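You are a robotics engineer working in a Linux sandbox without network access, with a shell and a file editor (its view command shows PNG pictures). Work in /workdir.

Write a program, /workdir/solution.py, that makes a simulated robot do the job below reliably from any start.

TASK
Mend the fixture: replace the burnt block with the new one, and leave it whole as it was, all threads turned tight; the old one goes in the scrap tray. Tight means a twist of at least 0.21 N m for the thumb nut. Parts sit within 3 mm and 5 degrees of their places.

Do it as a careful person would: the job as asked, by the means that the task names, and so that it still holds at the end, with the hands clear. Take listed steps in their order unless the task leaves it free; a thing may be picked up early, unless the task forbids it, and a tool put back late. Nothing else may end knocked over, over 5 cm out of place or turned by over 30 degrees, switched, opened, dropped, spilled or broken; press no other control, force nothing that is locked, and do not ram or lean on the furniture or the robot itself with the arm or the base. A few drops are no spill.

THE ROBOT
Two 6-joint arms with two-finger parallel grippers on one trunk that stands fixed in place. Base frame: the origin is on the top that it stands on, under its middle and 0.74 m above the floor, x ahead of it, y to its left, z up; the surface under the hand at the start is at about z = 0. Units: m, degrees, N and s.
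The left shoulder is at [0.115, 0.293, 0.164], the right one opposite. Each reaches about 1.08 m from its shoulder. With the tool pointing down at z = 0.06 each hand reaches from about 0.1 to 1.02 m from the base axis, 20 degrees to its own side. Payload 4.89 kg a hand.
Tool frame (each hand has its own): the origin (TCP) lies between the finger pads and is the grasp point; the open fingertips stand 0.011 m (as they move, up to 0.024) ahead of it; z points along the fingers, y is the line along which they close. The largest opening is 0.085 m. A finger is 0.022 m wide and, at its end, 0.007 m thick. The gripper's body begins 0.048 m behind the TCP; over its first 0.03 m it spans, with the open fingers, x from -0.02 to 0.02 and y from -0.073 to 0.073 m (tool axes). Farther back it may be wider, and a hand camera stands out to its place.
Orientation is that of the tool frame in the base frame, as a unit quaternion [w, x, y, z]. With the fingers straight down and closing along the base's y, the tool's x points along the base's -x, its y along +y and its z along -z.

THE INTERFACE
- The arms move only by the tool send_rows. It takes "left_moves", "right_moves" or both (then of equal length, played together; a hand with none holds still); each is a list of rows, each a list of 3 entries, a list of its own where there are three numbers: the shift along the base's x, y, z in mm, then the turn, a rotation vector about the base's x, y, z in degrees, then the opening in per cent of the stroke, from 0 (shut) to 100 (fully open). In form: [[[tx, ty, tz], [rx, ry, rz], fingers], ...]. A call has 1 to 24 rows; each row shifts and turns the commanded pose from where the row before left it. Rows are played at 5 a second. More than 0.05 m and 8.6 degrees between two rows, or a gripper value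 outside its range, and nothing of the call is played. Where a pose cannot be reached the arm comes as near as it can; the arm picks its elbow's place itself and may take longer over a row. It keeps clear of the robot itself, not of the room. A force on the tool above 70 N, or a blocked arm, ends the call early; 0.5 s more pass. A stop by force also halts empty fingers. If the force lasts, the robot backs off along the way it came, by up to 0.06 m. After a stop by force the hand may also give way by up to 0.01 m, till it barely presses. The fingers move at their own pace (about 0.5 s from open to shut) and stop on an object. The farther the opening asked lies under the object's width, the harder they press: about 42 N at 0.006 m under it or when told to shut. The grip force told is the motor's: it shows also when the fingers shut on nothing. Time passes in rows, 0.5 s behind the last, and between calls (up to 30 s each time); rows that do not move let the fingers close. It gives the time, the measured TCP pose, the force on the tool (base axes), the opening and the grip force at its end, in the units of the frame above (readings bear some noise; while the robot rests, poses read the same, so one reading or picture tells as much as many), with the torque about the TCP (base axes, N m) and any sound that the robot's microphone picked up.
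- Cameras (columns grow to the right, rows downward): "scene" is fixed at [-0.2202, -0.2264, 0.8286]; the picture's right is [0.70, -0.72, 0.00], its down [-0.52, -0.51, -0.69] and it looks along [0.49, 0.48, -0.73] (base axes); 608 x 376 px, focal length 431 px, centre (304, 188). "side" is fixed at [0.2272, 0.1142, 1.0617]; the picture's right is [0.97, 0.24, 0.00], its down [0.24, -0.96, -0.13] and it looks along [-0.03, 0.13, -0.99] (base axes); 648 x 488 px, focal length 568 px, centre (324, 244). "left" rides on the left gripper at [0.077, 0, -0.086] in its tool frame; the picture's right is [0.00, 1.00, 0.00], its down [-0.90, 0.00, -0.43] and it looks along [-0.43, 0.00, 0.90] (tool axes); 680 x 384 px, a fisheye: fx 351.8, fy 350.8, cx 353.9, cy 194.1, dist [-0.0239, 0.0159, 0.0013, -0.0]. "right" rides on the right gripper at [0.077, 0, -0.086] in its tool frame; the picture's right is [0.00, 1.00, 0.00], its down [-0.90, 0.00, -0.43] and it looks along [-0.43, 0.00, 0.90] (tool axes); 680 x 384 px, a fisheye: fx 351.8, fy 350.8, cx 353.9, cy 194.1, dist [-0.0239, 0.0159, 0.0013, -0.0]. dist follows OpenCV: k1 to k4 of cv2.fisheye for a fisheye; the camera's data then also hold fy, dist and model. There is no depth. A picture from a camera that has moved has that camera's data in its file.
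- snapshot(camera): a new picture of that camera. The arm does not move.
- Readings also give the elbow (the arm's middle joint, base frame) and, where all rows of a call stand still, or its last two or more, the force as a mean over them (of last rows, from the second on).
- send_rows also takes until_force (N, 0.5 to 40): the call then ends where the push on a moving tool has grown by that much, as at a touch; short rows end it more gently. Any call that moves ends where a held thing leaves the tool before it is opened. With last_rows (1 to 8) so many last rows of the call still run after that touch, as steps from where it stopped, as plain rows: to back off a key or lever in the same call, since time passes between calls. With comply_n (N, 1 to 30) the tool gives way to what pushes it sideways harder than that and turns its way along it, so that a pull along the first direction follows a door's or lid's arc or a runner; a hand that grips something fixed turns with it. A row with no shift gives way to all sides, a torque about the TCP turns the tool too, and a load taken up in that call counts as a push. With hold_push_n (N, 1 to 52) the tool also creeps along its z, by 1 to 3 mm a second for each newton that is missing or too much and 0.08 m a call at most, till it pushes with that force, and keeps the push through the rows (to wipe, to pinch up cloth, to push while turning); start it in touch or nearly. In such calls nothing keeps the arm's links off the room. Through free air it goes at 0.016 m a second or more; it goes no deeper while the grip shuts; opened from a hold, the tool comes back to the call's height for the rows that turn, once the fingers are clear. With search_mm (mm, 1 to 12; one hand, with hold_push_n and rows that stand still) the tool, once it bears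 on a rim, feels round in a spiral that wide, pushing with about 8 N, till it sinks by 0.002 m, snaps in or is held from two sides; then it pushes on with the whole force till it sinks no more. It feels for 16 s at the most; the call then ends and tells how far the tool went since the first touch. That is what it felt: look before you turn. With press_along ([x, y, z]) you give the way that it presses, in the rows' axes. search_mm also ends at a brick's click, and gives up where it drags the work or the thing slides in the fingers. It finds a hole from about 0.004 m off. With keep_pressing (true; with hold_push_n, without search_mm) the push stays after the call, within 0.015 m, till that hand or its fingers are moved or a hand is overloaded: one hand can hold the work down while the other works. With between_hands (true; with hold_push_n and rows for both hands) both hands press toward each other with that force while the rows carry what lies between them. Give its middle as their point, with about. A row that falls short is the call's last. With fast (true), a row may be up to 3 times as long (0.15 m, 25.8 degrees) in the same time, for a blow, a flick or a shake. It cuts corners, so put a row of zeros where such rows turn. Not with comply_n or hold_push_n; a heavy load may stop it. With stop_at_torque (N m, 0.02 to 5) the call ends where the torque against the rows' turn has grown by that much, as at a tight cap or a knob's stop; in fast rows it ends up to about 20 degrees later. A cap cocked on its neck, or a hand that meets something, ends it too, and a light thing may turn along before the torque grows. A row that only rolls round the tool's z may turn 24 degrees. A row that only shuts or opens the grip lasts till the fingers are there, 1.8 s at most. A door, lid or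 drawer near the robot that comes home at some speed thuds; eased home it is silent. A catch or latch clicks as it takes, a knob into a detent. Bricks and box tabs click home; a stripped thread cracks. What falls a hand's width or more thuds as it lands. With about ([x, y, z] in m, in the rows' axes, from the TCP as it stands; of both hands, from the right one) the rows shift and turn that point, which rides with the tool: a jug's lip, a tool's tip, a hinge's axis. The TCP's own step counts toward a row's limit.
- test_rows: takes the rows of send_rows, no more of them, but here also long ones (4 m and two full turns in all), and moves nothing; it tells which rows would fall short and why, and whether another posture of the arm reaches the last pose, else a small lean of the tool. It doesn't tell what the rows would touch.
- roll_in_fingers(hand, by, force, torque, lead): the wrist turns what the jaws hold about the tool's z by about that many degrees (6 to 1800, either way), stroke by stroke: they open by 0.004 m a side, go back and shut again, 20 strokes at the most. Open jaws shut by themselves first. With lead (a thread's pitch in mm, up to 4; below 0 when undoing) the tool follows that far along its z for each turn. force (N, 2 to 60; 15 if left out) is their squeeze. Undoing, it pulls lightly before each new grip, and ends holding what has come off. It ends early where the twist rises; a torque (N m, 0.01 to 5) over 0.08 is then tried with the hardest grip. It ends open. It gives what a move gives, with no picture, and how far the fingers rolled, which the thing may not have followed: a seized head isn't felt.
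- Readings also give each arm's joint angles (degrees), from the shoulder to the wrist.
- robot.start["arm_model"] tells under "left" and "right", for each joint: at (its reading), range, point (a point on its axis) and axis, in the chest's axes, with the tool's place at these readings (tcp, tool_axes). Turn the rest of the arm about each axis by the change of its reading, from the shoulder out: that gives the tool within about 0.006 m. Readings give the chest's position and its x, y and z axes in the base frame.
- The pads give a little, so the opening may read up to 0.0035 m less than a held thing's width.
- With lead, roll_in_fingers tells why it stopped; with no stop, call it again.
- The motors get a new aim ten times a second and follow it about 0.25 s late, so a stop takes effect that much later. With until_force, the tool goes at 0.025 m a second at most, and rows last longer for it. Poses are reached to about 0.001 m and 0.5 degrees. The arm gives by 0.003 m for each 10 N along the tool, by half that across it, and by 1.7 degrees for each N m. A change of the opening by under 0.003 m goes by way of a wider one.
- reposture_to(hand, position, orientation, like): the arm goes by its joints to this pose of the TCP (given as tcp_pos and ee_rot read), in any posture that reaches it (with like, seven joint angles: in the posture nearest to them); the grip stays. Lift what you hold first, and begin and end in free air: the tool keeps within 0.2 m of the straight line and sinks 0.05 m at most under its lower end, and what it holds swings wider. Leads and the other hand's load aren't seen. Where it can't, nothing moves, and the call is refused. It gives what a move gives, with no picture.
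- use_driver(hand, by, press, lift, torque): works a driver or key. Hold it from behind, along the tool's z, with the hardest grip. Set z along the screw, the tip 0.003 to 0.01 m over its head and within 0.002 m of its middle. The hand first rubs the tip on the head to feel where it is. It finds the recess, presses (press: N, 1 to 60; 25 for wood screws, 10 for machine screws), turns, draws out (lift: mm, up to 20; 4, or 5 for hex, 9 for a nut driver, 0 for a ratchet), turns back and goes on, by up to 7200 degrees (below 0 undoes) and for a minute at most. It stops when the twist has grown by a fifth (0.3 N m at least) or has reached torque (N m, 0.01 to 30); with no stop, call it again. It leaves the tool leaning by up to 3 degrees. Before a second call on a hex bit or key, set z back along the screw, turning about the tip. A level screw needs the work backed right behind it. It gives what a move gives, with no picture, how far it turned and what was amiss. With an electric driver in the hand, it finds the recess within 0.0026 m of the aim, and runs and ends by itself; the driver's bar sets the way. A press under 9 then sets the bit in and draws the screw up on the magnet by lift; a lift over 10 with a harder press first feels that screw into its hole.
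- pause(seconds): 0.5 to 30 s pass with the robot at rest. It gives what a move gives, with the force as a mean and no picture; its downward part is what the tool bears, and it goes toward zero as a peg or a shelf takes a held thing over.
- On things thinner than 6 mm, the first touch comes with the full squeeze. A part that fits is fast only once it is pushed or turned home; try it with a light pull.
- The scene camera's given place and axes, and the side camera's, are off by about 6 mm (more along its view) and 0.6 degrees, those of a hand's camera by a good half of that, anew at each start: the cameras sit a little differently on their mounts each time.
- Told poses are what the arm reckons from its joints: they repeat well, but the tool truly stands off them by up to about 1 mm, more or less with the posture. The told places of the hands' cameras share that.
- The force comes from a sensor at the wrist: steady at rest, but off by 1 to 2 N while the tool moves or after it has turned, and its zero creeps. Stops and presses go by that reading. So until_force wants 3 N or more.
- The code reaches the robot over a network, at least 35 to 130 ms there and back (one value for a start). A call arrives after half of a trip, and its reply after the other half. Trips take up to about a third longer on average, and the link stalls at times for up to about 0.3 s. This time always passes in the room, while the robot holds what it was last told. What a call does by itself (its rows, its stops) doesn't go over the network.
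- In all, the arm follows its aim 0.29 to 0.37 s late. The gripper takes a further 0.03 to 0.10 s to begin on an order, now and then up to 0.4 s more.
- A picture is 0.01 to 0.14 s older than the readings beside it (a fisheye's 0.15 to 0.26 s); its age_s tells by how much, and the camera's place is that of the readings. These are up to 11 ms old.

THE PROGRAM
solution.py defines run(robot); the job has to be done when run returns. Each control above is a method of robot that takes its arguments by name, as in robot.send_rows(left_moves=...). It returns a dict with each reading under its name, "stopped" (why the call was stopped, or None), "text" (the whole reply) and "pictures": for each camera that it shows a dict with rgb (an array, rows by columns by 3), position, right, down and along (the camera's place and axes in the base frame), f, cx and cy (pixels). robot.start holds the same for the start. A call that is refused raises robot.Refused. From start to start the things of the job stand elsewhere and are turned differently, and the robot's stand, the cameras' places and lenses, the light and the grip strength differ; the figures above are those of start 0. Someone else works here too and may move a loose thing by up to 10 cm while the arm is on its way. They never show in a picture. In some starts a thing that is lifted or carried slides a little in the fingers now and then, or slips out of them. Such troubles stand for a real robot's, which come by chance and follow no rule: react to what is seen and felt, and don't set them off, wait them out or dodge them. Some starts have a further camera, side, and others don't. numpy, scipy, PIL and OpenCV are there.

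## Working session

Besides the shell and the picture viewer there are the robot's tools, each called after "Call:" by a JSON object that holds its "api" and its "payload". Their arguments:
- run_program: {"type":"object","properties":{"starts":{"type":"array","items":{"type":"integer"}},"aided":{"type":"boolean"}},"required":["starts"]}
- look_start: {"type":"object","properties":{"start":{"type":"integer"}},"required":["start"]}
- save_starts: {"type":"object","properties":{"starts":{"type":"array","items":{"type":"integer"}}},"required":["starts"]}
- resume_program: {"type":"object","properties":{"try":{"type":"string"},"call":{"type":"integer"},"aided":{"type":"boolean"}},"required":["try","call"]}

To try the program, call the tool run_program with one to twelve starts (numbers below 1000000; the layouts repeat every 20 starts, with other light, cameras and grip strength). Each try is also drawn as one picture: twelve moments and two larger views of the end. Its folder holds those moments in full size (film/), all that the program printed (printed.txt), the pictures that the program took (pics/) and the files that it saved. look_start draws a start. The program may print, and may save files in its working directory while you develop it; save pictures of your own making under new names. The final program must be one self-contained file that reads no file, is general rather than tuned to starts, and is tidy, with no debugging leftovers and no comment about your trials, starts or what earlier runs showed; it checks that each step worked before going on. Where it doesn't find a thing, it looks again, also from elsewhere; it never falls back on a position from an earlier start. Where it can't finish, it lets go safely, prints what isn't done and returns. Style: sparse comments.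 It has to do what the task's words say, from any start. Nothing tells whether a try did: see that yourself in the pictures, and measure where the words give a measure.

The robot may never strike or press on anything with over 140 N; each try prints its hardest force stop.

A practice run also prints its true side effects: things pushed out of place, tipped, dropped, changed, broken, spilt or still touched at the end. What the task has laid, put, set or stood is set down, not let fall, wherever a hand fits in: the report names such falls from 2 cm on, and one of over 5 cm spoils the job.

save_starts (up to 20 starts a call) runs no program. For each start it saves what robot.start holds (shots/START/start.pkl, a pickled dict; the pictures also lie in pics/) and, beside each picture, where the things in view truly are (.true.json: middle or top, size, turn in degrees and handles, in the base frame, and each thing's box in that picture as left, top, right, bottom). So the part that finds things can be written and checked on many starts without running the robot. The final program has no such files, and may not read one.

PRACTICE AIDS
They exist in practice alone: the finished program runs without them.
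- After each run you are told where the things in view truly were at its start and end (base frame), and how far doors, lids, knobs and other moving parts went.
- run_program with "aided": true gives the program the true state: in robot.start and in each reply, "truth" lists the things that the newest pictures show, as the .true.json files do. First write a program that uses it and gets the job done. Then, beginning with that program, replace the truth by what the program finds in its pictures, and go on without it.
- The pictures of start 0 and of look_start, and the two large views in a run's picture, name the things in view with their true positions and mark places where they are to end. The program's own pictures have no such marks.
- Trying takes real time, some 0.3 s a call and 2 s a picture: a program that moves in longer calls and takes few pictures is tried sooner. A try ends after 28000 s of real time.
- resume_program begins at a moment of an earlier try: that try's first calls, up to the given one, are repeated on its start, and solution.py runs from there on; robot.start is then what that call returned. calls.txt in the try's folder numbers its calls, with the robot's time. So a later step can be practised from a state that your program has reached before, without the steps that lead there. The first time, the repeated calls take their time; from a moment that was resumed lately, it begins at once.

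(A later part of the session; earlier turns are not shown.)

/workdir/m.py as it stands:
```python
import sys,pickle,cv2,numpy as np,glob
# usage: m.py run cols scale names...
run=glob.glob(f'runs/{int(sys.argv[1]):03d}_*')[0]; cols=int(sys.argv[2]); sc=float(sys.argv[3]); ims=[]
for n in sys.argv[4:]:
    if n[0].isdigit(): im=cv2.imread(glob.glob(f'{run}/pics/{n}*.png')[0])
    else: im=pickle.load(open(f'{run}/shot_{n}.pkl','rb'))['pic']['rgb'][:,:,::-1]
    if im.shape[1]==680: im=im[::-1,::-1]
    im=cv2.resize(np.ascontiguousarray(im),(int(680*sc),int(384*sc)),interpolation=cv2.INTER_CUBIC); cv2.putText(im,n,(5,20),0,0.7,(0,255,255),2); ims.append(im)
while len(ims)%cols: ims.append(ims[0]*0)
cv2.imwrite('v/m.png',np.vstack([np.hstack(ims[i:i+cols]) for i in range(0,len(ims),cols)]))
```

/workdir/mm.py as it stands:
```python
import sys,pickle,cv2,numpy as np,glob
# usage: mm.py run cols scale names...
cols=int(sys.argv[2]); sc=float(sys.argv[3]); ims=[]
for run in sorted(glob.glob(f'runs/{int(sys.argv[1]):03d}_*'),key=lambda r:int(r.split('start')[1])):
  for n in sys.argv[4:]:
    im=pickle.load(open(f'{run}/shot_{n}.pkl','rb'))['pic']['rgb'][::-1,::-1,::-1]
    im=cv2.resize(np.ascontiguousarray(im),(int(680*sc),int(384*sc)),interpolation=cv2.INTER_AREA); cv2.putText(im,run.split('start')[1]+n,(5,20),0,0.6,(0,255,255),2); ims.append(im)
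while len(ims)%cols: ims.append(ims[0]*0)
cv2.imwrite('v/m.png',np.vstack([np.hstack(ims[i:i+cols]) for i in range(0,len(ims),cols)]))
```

```bash
cd /workdir && cat dev/e4.py; echo ------; cat dev/e5.py; echo; ls shots/0 shots/0/pics; cat shots/0/pics/*side*.true.json | head -150
```

```text
def still(h,n=3): return h.rows([[Z,Z,h.open]]*n,'still')
def play(h):
    p=h.p.copy(); R=h.R
    for d in ([1,0,0],[-1,0,0],[0,1,0],[0,-1,0]):
        h.rows([[(np.array(d)*0.3).tolist(),Z,h.open]]*14,f'side{d}',until_force=5)
        h.go(p,R)
def run(robot):
    h=H(robot,'right'); F=np.array([0.34,0.1,0]); B=np.array([0.409,-0.123,0])
    h.go(B+[0,0,0.12],down(118),open=55); h.go(B+[0,0,0.06]); h.snap('Nabove')
    fine(h,B+[0,0,0.032],down(118),step=0.015); h.grip(20,2); h.snap('Ngrip')
    h.go(B+[0,0,0.115]); h.go(F+[0,0,0.115],down(90)); fine(h,F+[0,0,0.066],down(90),step=0.015); tr(h.snap('Nheld'),'new block')
    touch(h,10,5,per=1); play(h); touch(h,10,8,per=1); tr(h.last,'new block')
    h.go(F+[0,0,0.066]); fine(h,F+[0.003,0.002,0.066],down(90)); touch(h,14,5,per=1); h.snap('Nrim')
    h.rows([[Z,Z,h.open]]*5,'search',hold_push_n=10,search_mm=5); print(h.last['stopped']); tr(h.last,'new block')
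    h.grip(55); h.go(F+[0,0,0.115],down(90)); tr(h.snap('Nlaid'),'new block')
    for tag,name,z,xy in (('G','guide plate',0.04,[0.23,0.1106]),('P','nest frame',0.05,[0.1307,0.1307])):
        h.go(xy+[0.115],down(90),open=80)
        fine(h,xy+[0.0228],down(90),step=0.02); h.grip(30,2); h.snap(tag+'grip2')
        h.go(xy+[0.105]); fine(h,F+[0,0,0.102],down(90)); tr(h.snap(tag+'held2'),name)
        if tag=='P':
            fine(h,F+[0.002,0.002,0.102],down(90)); touch(h,14,5,per=1)
            h.rows([[Z,Z,h.open]]*5,'search',hold_push_n=10,search_mm=5); print(h.last['stopped']); tr(h.last,name)
        else:
            touch(h,14,5,per=1); play(h)
        touch(h,40,8,per=2); tr(h.last,name)
        h.grip(80); h.go(F+[0,0,0.115],down(90)); tr(h.snap(tag+'laid2'),name)
    for tag,xy,N in (('A',[0.3,-0.081],F+[0,-0.058,0]),('B',[0.3,-0.1705],F+[0,0.058,0])):
        h.go(xy+[0.115],down(0),open=52)
        fine(h,xy+[0.027],down(0),step=0.02); h.grip(20,2); h.snap(tag+'grip2')
        h.go(xy+[0.115]); h.go(N+[0,0,0.115]); fine(h,N+[0,0,0.105],down(0)); tr(h.snap(tag+'held2'),'thumb nut')
        if tag=='B':
            for dx in (0.004,0.003,0.002,0.0012):
                fine(h,N+[dx,0,0.105],down(0)); touch(h,14,5,per=1); h.go(h.p+[0,0,0.008])
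            fine(h,N+[0,0,0.105],down(0))
        touch(h,14,5,per=1); tr(h.last,'thumb nut')
        if tag=='A':
            play(h); h.grip(48); tr(h.snap('Aloose'),'thumb nut'); turn_to(h,200); h.grip(20,2)
            for i in range(10):
                h.rows([[[0,0,-1.15],Z,20]])
                r=roll(h,-320,stop_at_torque=0.2); tr(h.last,'thumb nut')
                if r['stopped']: print(r['stopped']); break
                h.grip(48); roll(h,320); h.grip(20,2)
            still(h); h.grip(48); still(h); h.snap('Adown')
        else:
            h.last=robot.roll_in_fingers(hand='right',by=360,force=30,torque=0.3,lead=1.25); h.show('rif'); tr(h.last,'thumb nut')
        h.go(h.p+[0,0,0.04]); turn_to(h,0)
------
def test(h,p,y,via=0.2):
    j1=h.last[h.side+'_joint angles'][0]; y0=j1-j7(h)
    a=np.array([p[0],p[1],via])
    r=h.r.test_rows(**{h.side+'_moves':[[((a-h.p)*1000).tolist(),[0,0,y-y0],50],[[0,0,(p[2]-via)*1000],Z,50]]})
    return r
def run(robot):
    h=H(robot,'right'); l=H(robot,'left'); st=robot.start
    F=np.array(things(st,'nest frame')[0]['centre']); F[2]=0
    b=things(st,'new block')[0]; B=np.array(b['centre']); B[2]=0
    T=np.array(things(st,'head scrap')[0]['top'])
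    l.go([l.p[0],l.p[1],0.48],step=0.048); l.go([0.58,0.33,0.48],step=0.048)
    h.last=l.last
    h.go([h.p[0],h.p[1],0.38],step=0.048)
    for i,y in enumerate((-0.2,0.0,0.16)):
        h.go([0.28,y,0.36],down(0,-15),step=0.048,still=1); h.snap(f's{i}')
    h.go(F+[0,0,0.2],down(0),step=0.048)
    for y in (-90,0,90,180):
        r=test(h,T+[0,0,0.032],y); print('tray',y,{k:v for k,v in r.items() if k not in('truth','text','pictures')})
    for y in (b['yaw']-360,b['yaw']-180,b['yaw'],b['yaw']+180,b['yaw']+360):
        if -130<y<240:
            r=test(h,B+[0,0,0.03],y); print('block',y,r['text'])
    for y in (-90,0,90,180):
        turn_to(h,y); h.go(F+[0,0,0.125],down(y),still=1); h.snap(f'c{y}')
    turn_to(h,0); h.go(F+[0,0,0.16]); h.go(B+[0,0,0.16]); h.go(B+[0,0,0.10],still=1); h.snap('b')

shots/0:
pics
start.pkl

shots/0/pics:
000_left.json
000_left.png
000_left.true.json
000_right.json
000_right.png
000_right.true.json
000_scene.json
000_scene.png
000_scene.true.json
000_side.json
000_side.png
000_side.true.json
{"time_s": 0.0, "things": [{"name": "new block", "centre": [0.131, 0.152, 0.012], "size": [0.044, 0.03, 0.024], "yaw": 180.0, "tilt": 0, "foot_top_z": [0.0, 0.024], "box": [265, 282, 292, 303]}, {"name": "guide plate", "centre": [0.24, 0.1, 0.045], "size": [0.14, 0.05, 0.01], "yaw": -90.0, "tilt": 0, "foot_top_z": [0.04, 0.05], "box": [317, 319, 342, 351]}, {"name": "nest frame", "centre": [0.24, 0.1, 0.055], "size": [0.14, 0.05, 0.01], "yaw": -90.0, "tilt": 0, "foot_top_z": [0.05, 0.06], "box": [306, 292, 353, 378]}, {"name": "thumb nut", "centre": [0.24, 0.158, 0.068], "size": [0.03, 0.03, 0.016], "yaw": -90.0, "tilt": 0, "foot_top_z": [0.06, 0.076], "box": [329, 293, 346, 311]}, {"name": "thumb nut", "centre": [0.24, 0.042, 0.068], "size": [0.03, 0.03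, 0.016], "yaw": -90.0, "tilt": 0, "foot_top_z": [0.06, 0.076], "box": [313, 359, 330, 377]}, {"name": "burnt block", "centre": [0.24, 0.1, 0.034], "size": [0.044, 0.03, 0.024], "yaw": -90.0, "tilt": 0, "foot_top_z": [0.022, 0.046], "box": [321, 323, 338, 346]}, {"name": "head scrap", "top": [0.146, -0.023, 0.004], "size": [0.104, 0.094], "yaw": 5.0}, {"name": "fixture leaflet", "centre": [0.523, 0.104, 0.133], "size": [0.42, 0.193, 0.265], "yaw": -108.0, "tilt": 0, "foot_top_z": [0.0, 0.265], "box": [376, 245, 640, 488]}]}
```

```bash
cd /workdir && python m.py 4 3 0.9 c0 c90 Aheld Alaid Pabove Pheld Plaid Gabove Gheld Glaid Kabove Kheld Klaid e90 elow && cp v/m.png v/a.png && python mm.py 6 4 0.6 s1 s2 && cp v/m.png v/b.png
```

```text
(no output)
```

View /workdir/v/a.png

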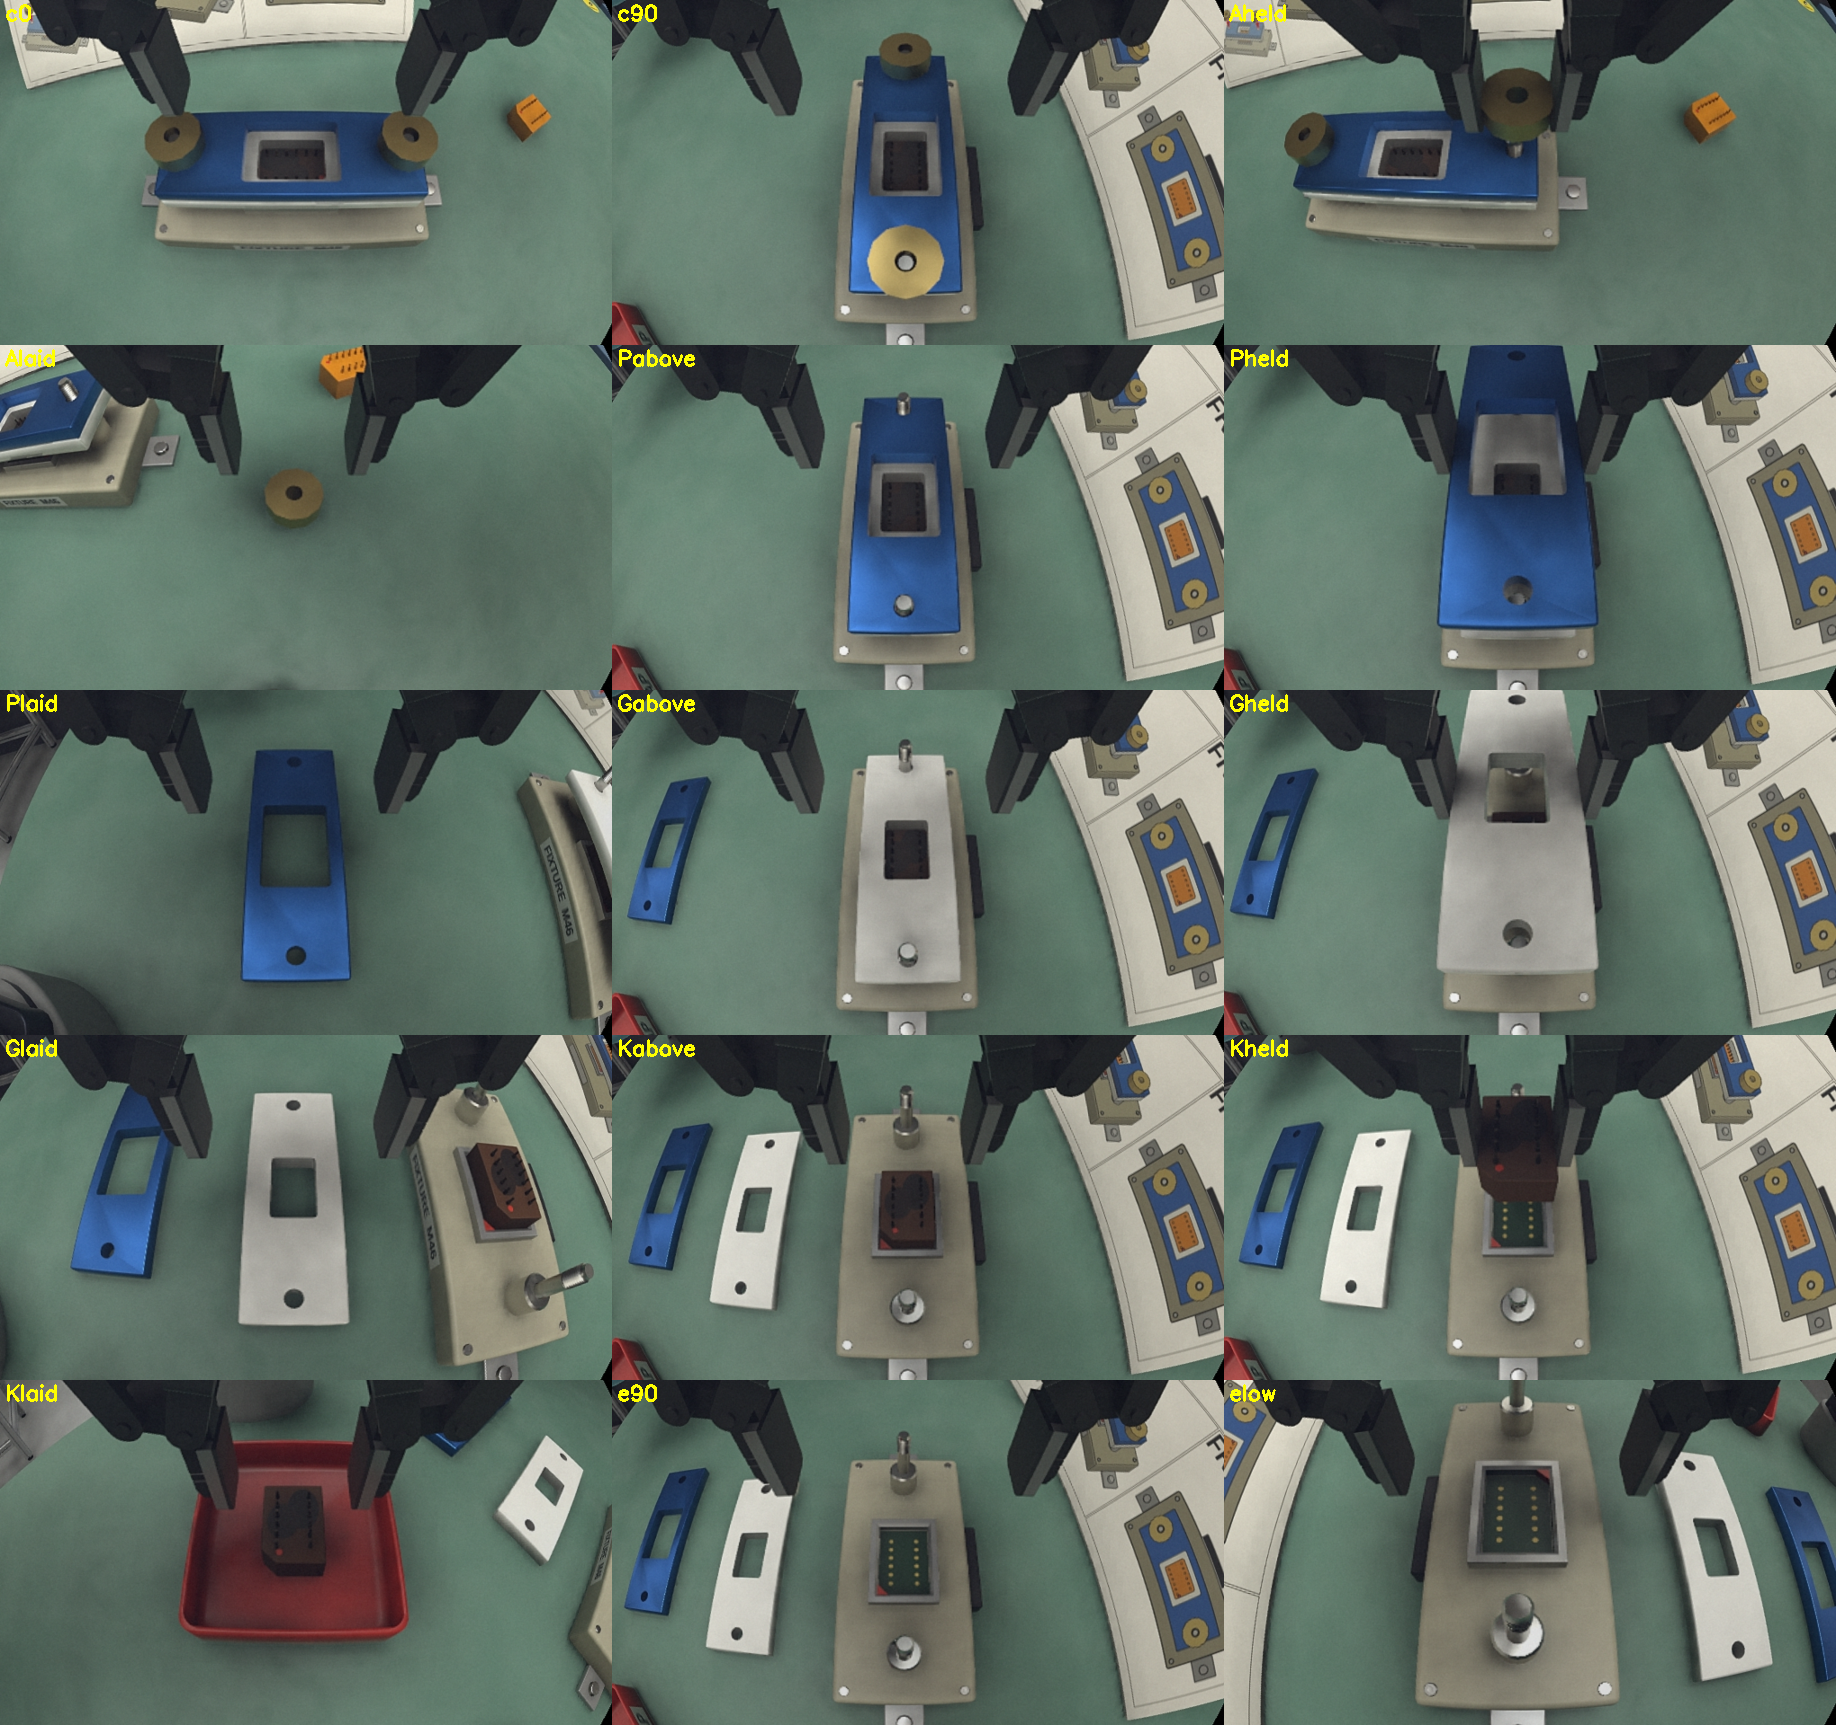

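View /workdir/v/b.png

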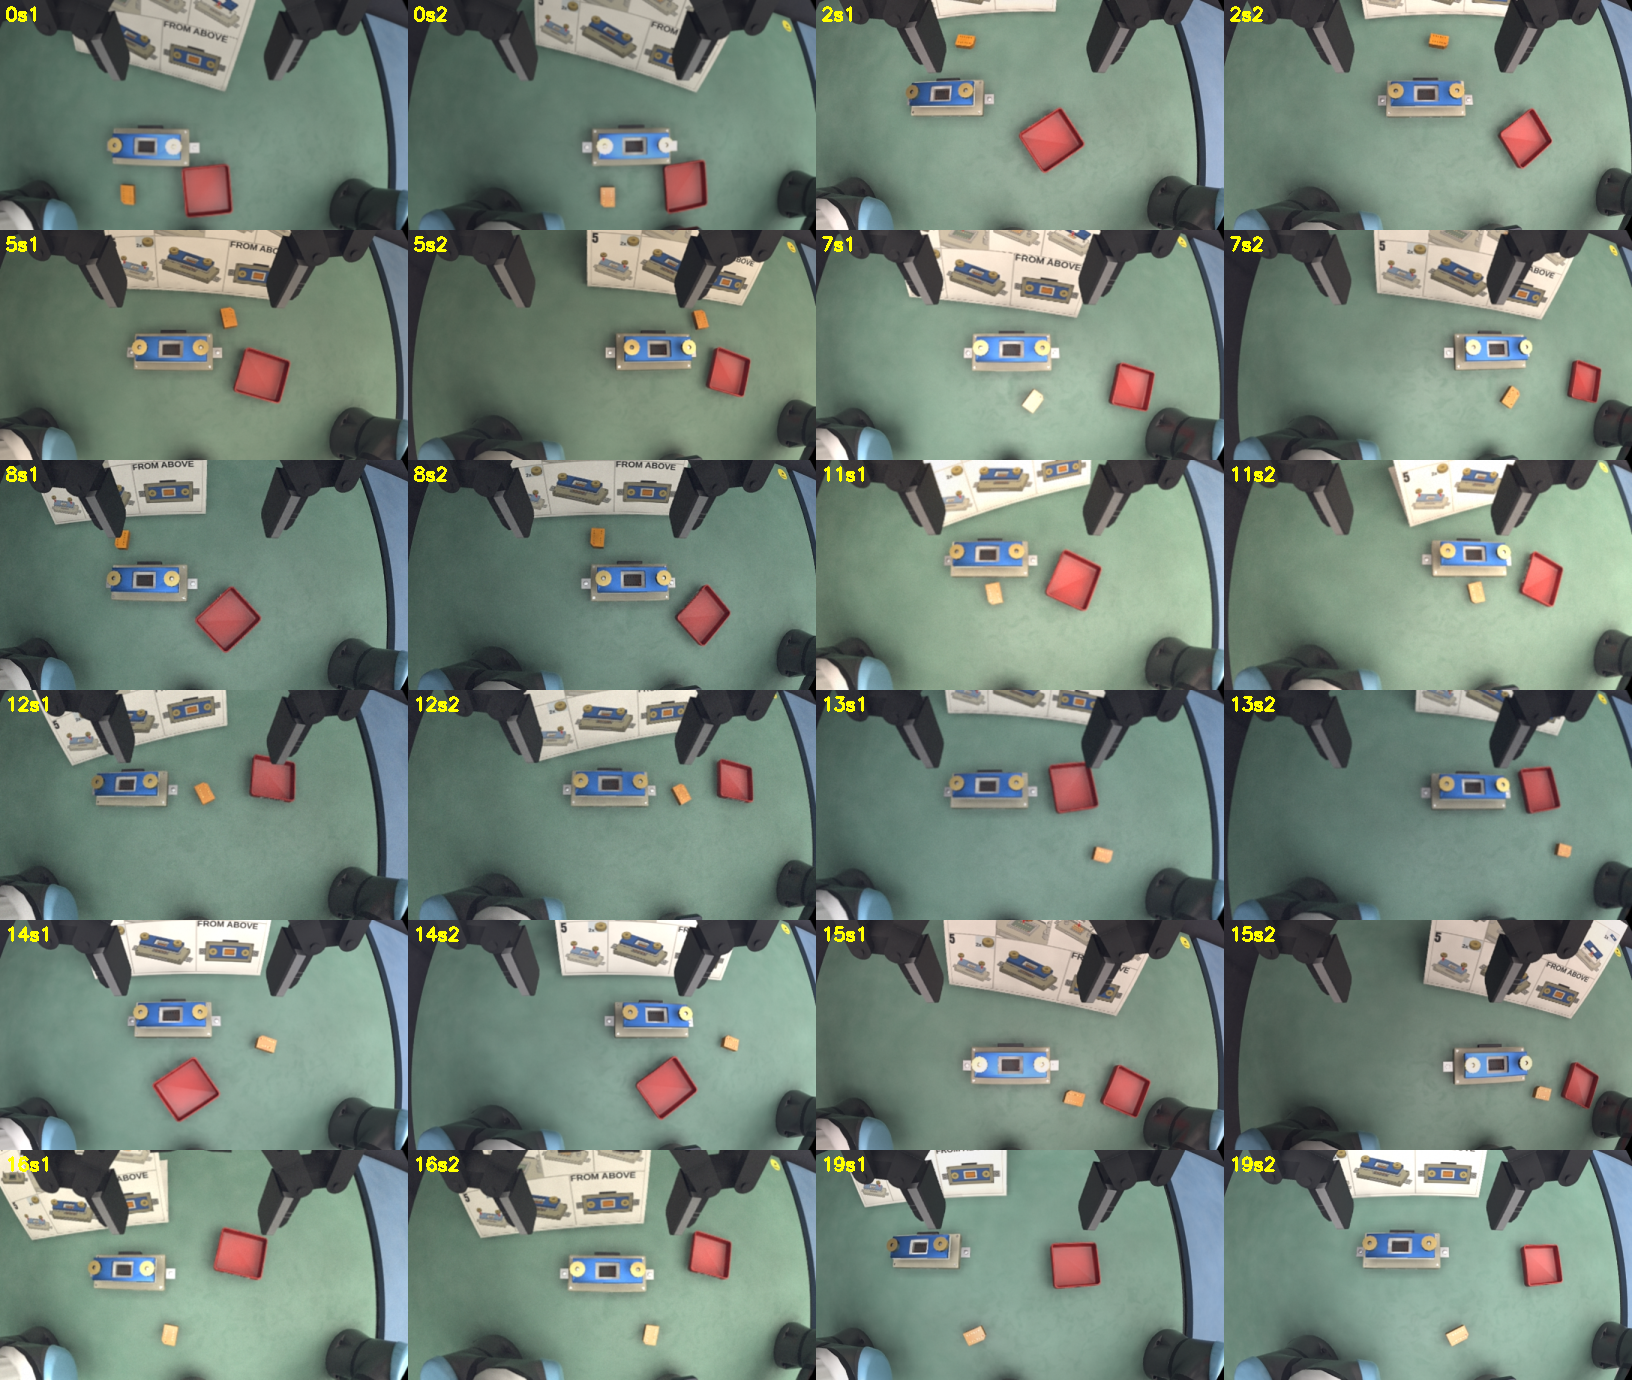

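```bash
mkdir -p /workdir/src && cd /workdir && cat > t_col.py <<'E'
import pickle,glob,cv2,numpy as np
np.set_printoptions(precision=2,suppress=True,linewidth=170)
def proj(pic,P):
    q=(P-pic['position'])@np.array([pic['right'],pic['down'],pic['along']]).T
    r=np.hypot(q[...,0],q[...,1]); t=np.arctan2(r,q[...,2]); k=pic['dist']
    s=t*(1+k[0]*t**2+k[1]*t**4+k[2]*t**6+k[3]*t**8)/r
    return np.stack([pic['f']*s*q[...,0]+pic['cx'],pic['fy']*s*q[...,1]+pic['cy']],-1)
def feat(rgb):
    L=np.log(cv2.GaussianBlur(rgb.astype('f4'),(0,0),1)+6)
    g=(L[...,1]>L[...,0]+0.06)&(L[...,1]>L[...,2]-0.02)&(rgb[...,1]>50)
    m=np.median(L[g],0); L=L-m
    return np.dstack([L[...,0]-L[...,1],L[...,2]-L[...,1],L[...,1]]),np.exp(m)-6
for run in sorted(glob.glob('runs/006_*')):
    out=[]
    s=pickle.load(open(run+'/shot_c0.pkl','rb')); pic=s['pic']; f,m=feat(pic['rgb'])
    F=np.array([t for t in s['truth'] if t['name']=='nest frame'][0]['centre']); F[2]=0
    def at(P): u,v=proj(pic,np.array(P)).round().astype(int); return f[v,u]
    out+=['mat',m.round(),'blue',at(F+[-0.015,0.035,0.06]),'nut',at(F+[-0.009,0.058,0.076]),'side',at(F+[-0.015,0.058,0.071]),'white',at(F+[0,0.021,0.05]),'base',at(F+[-0.035,0.05,0.022])]
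    s=pickle.load(open(run+'/shot_b.pkl','rb')); pic=s['pic']; f,m=feat(pic['rgb'])
    B=np.array([t for t in s['truth'] if t['name']=='new block'][0]['centre']); B[2]=0.018
    out+=['or',at(B)]
    print(run[14:],*out)
print({k:v for k,v in pic.items() if k!='rgb'})
ims=[]
for p in ['004_start4/shot_Kheld','004_start4/shot_Alaid','004_start4/shot_Klaid','006_start11/shot_s1','006_start7/shot_s1','006_start5/shot_s1']:
    rgb=pickle.load(open('runs/'+p+'.pkl','rb'))['pic']['rgb'][::-1,::-1]; f,m=feat(rgb)
    ims.append(np.hstack([rgb[...,::-1]]+[cv2.applyColorMap(np.clip(f[...,i]*160+128,0,255).astype('u1'),cv2.COLORMAP_TURBO) for i in (0,1)]))
cv2.imwrite('v/m.png',cv2.resize(np.vstack(ims),None,fx=0.7,fy=0.7,interpolation=cv2.INTER_AREA))
E
python t_col.py
```

```text
0 mat [ 91. 114. 101.] blue [-0.28  0.59 -0.6 ] nut [ 0.35 -0.21 -0.43] side [ 0.24 -0.01 -0.73] white [0.22 0.08 0.05] base [ 0.25 -0.01  0.09] or [ 0.62 -0.72  0.02]
11 mat [136. 160. 137.] blue [-0.29  0.58 -0.58] nut [ 0.36 -0.27 -0.36] side [-0.14  0.46 -0.79] white [0.21 0.08 0.05] base [ 0.25 -0.02  0.16] or [ 0.65 -0.76 -0.15]
12 mat [ 96. 120. 108.] blue [-0.27  0.56 -0.56] nut [ 0.33 -0.22 -0.34] side [-0.26  0.56 -0.62] white [ 0.19  0.18 -0.18] base [ 0.23 -0.03  0.01] or [ 0.65 -0.66 -0.21]
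13 mat [ 94. 118. 108.] blue [-0.28  0.58 -0.53] nut [ 0.34 -0.21 -0.43] side [ 0.04  0.1  -0.83] white [0.23 0.09 0.04] base [ 0.25 -0.01  0.08] or [ 0.63 -0.62 -0.12]
14 mat [124. 152. 139.] blue [-0.29  0.57 -0.56] nut [ 0.33 -0.26 -0.31] side [-0.28  0.56 -0.64] white [ 0.21  0.11 -0.06] base [ 0.24 -0.02  0.08] or [ 0.64 -0.73 -0.22]
15 mat [112. 134. 119.] blue [-0.28  0.58 -0.58] nut [ 0.36 -0.25 -0.41] side [ 0.05  0.11 -0.69] white [0.23 0.09 0.11] base [ 0.25 -0.01  0.06] or [ 0.65 -0.72 -0.18]
16 mat [119. 146. 127.] blue [-0.31  0.57 -0.53] nut [ 0.35 -0.27 -0.36] side [ 0.19 -0.07 -0.59] white [0.21 0.08 0.09] base [ 0.24 -0.02  0.07] or [ 0.62 -0.65 -0.09]
19 mat [115. 143. 129.] blue [-0.28  0.57 -0.56] nut [ 0.36 -0.26 -0.41] side [-0.07  0.34 -0.8 ] white [0.22 0.09 0.09] base [ 0.25 -0.02  0.06] or [ 0.63 -0.56 -0.12]
2 mat [129. 154. 136.] blue [-0.28  0.57 -0.64] nut [ 0.35 -0.23 -0.48] side [-0.22  0.57 -0.92] white [ 0.22  0.09 -0.07] base [ 0.25 -0.02  0.15] or [ 0.66 -0.76 -0.19]
5 mat [101. 119. 100.] blue [-0.27  0.57 -0.51] nut [ 0.34 -0.23 -0.33] side [ 0.    0.17 -0.77] white [0.22 0.08 0.05] base [ 0.25 -0.02  0.13] or [ 0.63 -0.73 -0.1 ]
7 mat [121. 145. 127.] blue [-0.3   0.58 -0.56] nut [ 0.34 -0.28 -0.33] side [-0.29  0.58 -0.84] white [ 0.22  0.09 -0.01] base [ 0.23 -0.03  0.06] or [ 0.64 -0.75 -0.23]
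8 mat [ 82. 104.  94.] blue [-0.31  0.59 -0.56] nut [ 0.33 -0.24 -0.39] side [-0.04  0.25 -0.87] white [0.22 0.09 0.07] base [ 0.25 -0.02  0.11] or [ 0.65 -0.71 -0.16]
{'position': array([0.32, 0.17, 0.19]), 'right': array([-0.,  1.,  0.]), 'down': array([0.9 , 0.  , 0.43]), 'along': array([ 0.43,  0.  , -0.9 ]), 'f': 351.8, 'cx': 353.9, 'cy': 194.1, 'fy': 350.8, 'dist': array([-0.02,  0.02,  0.  , -0.  ]), 'model': 'fisheye', 'age_s': 0.191}
```

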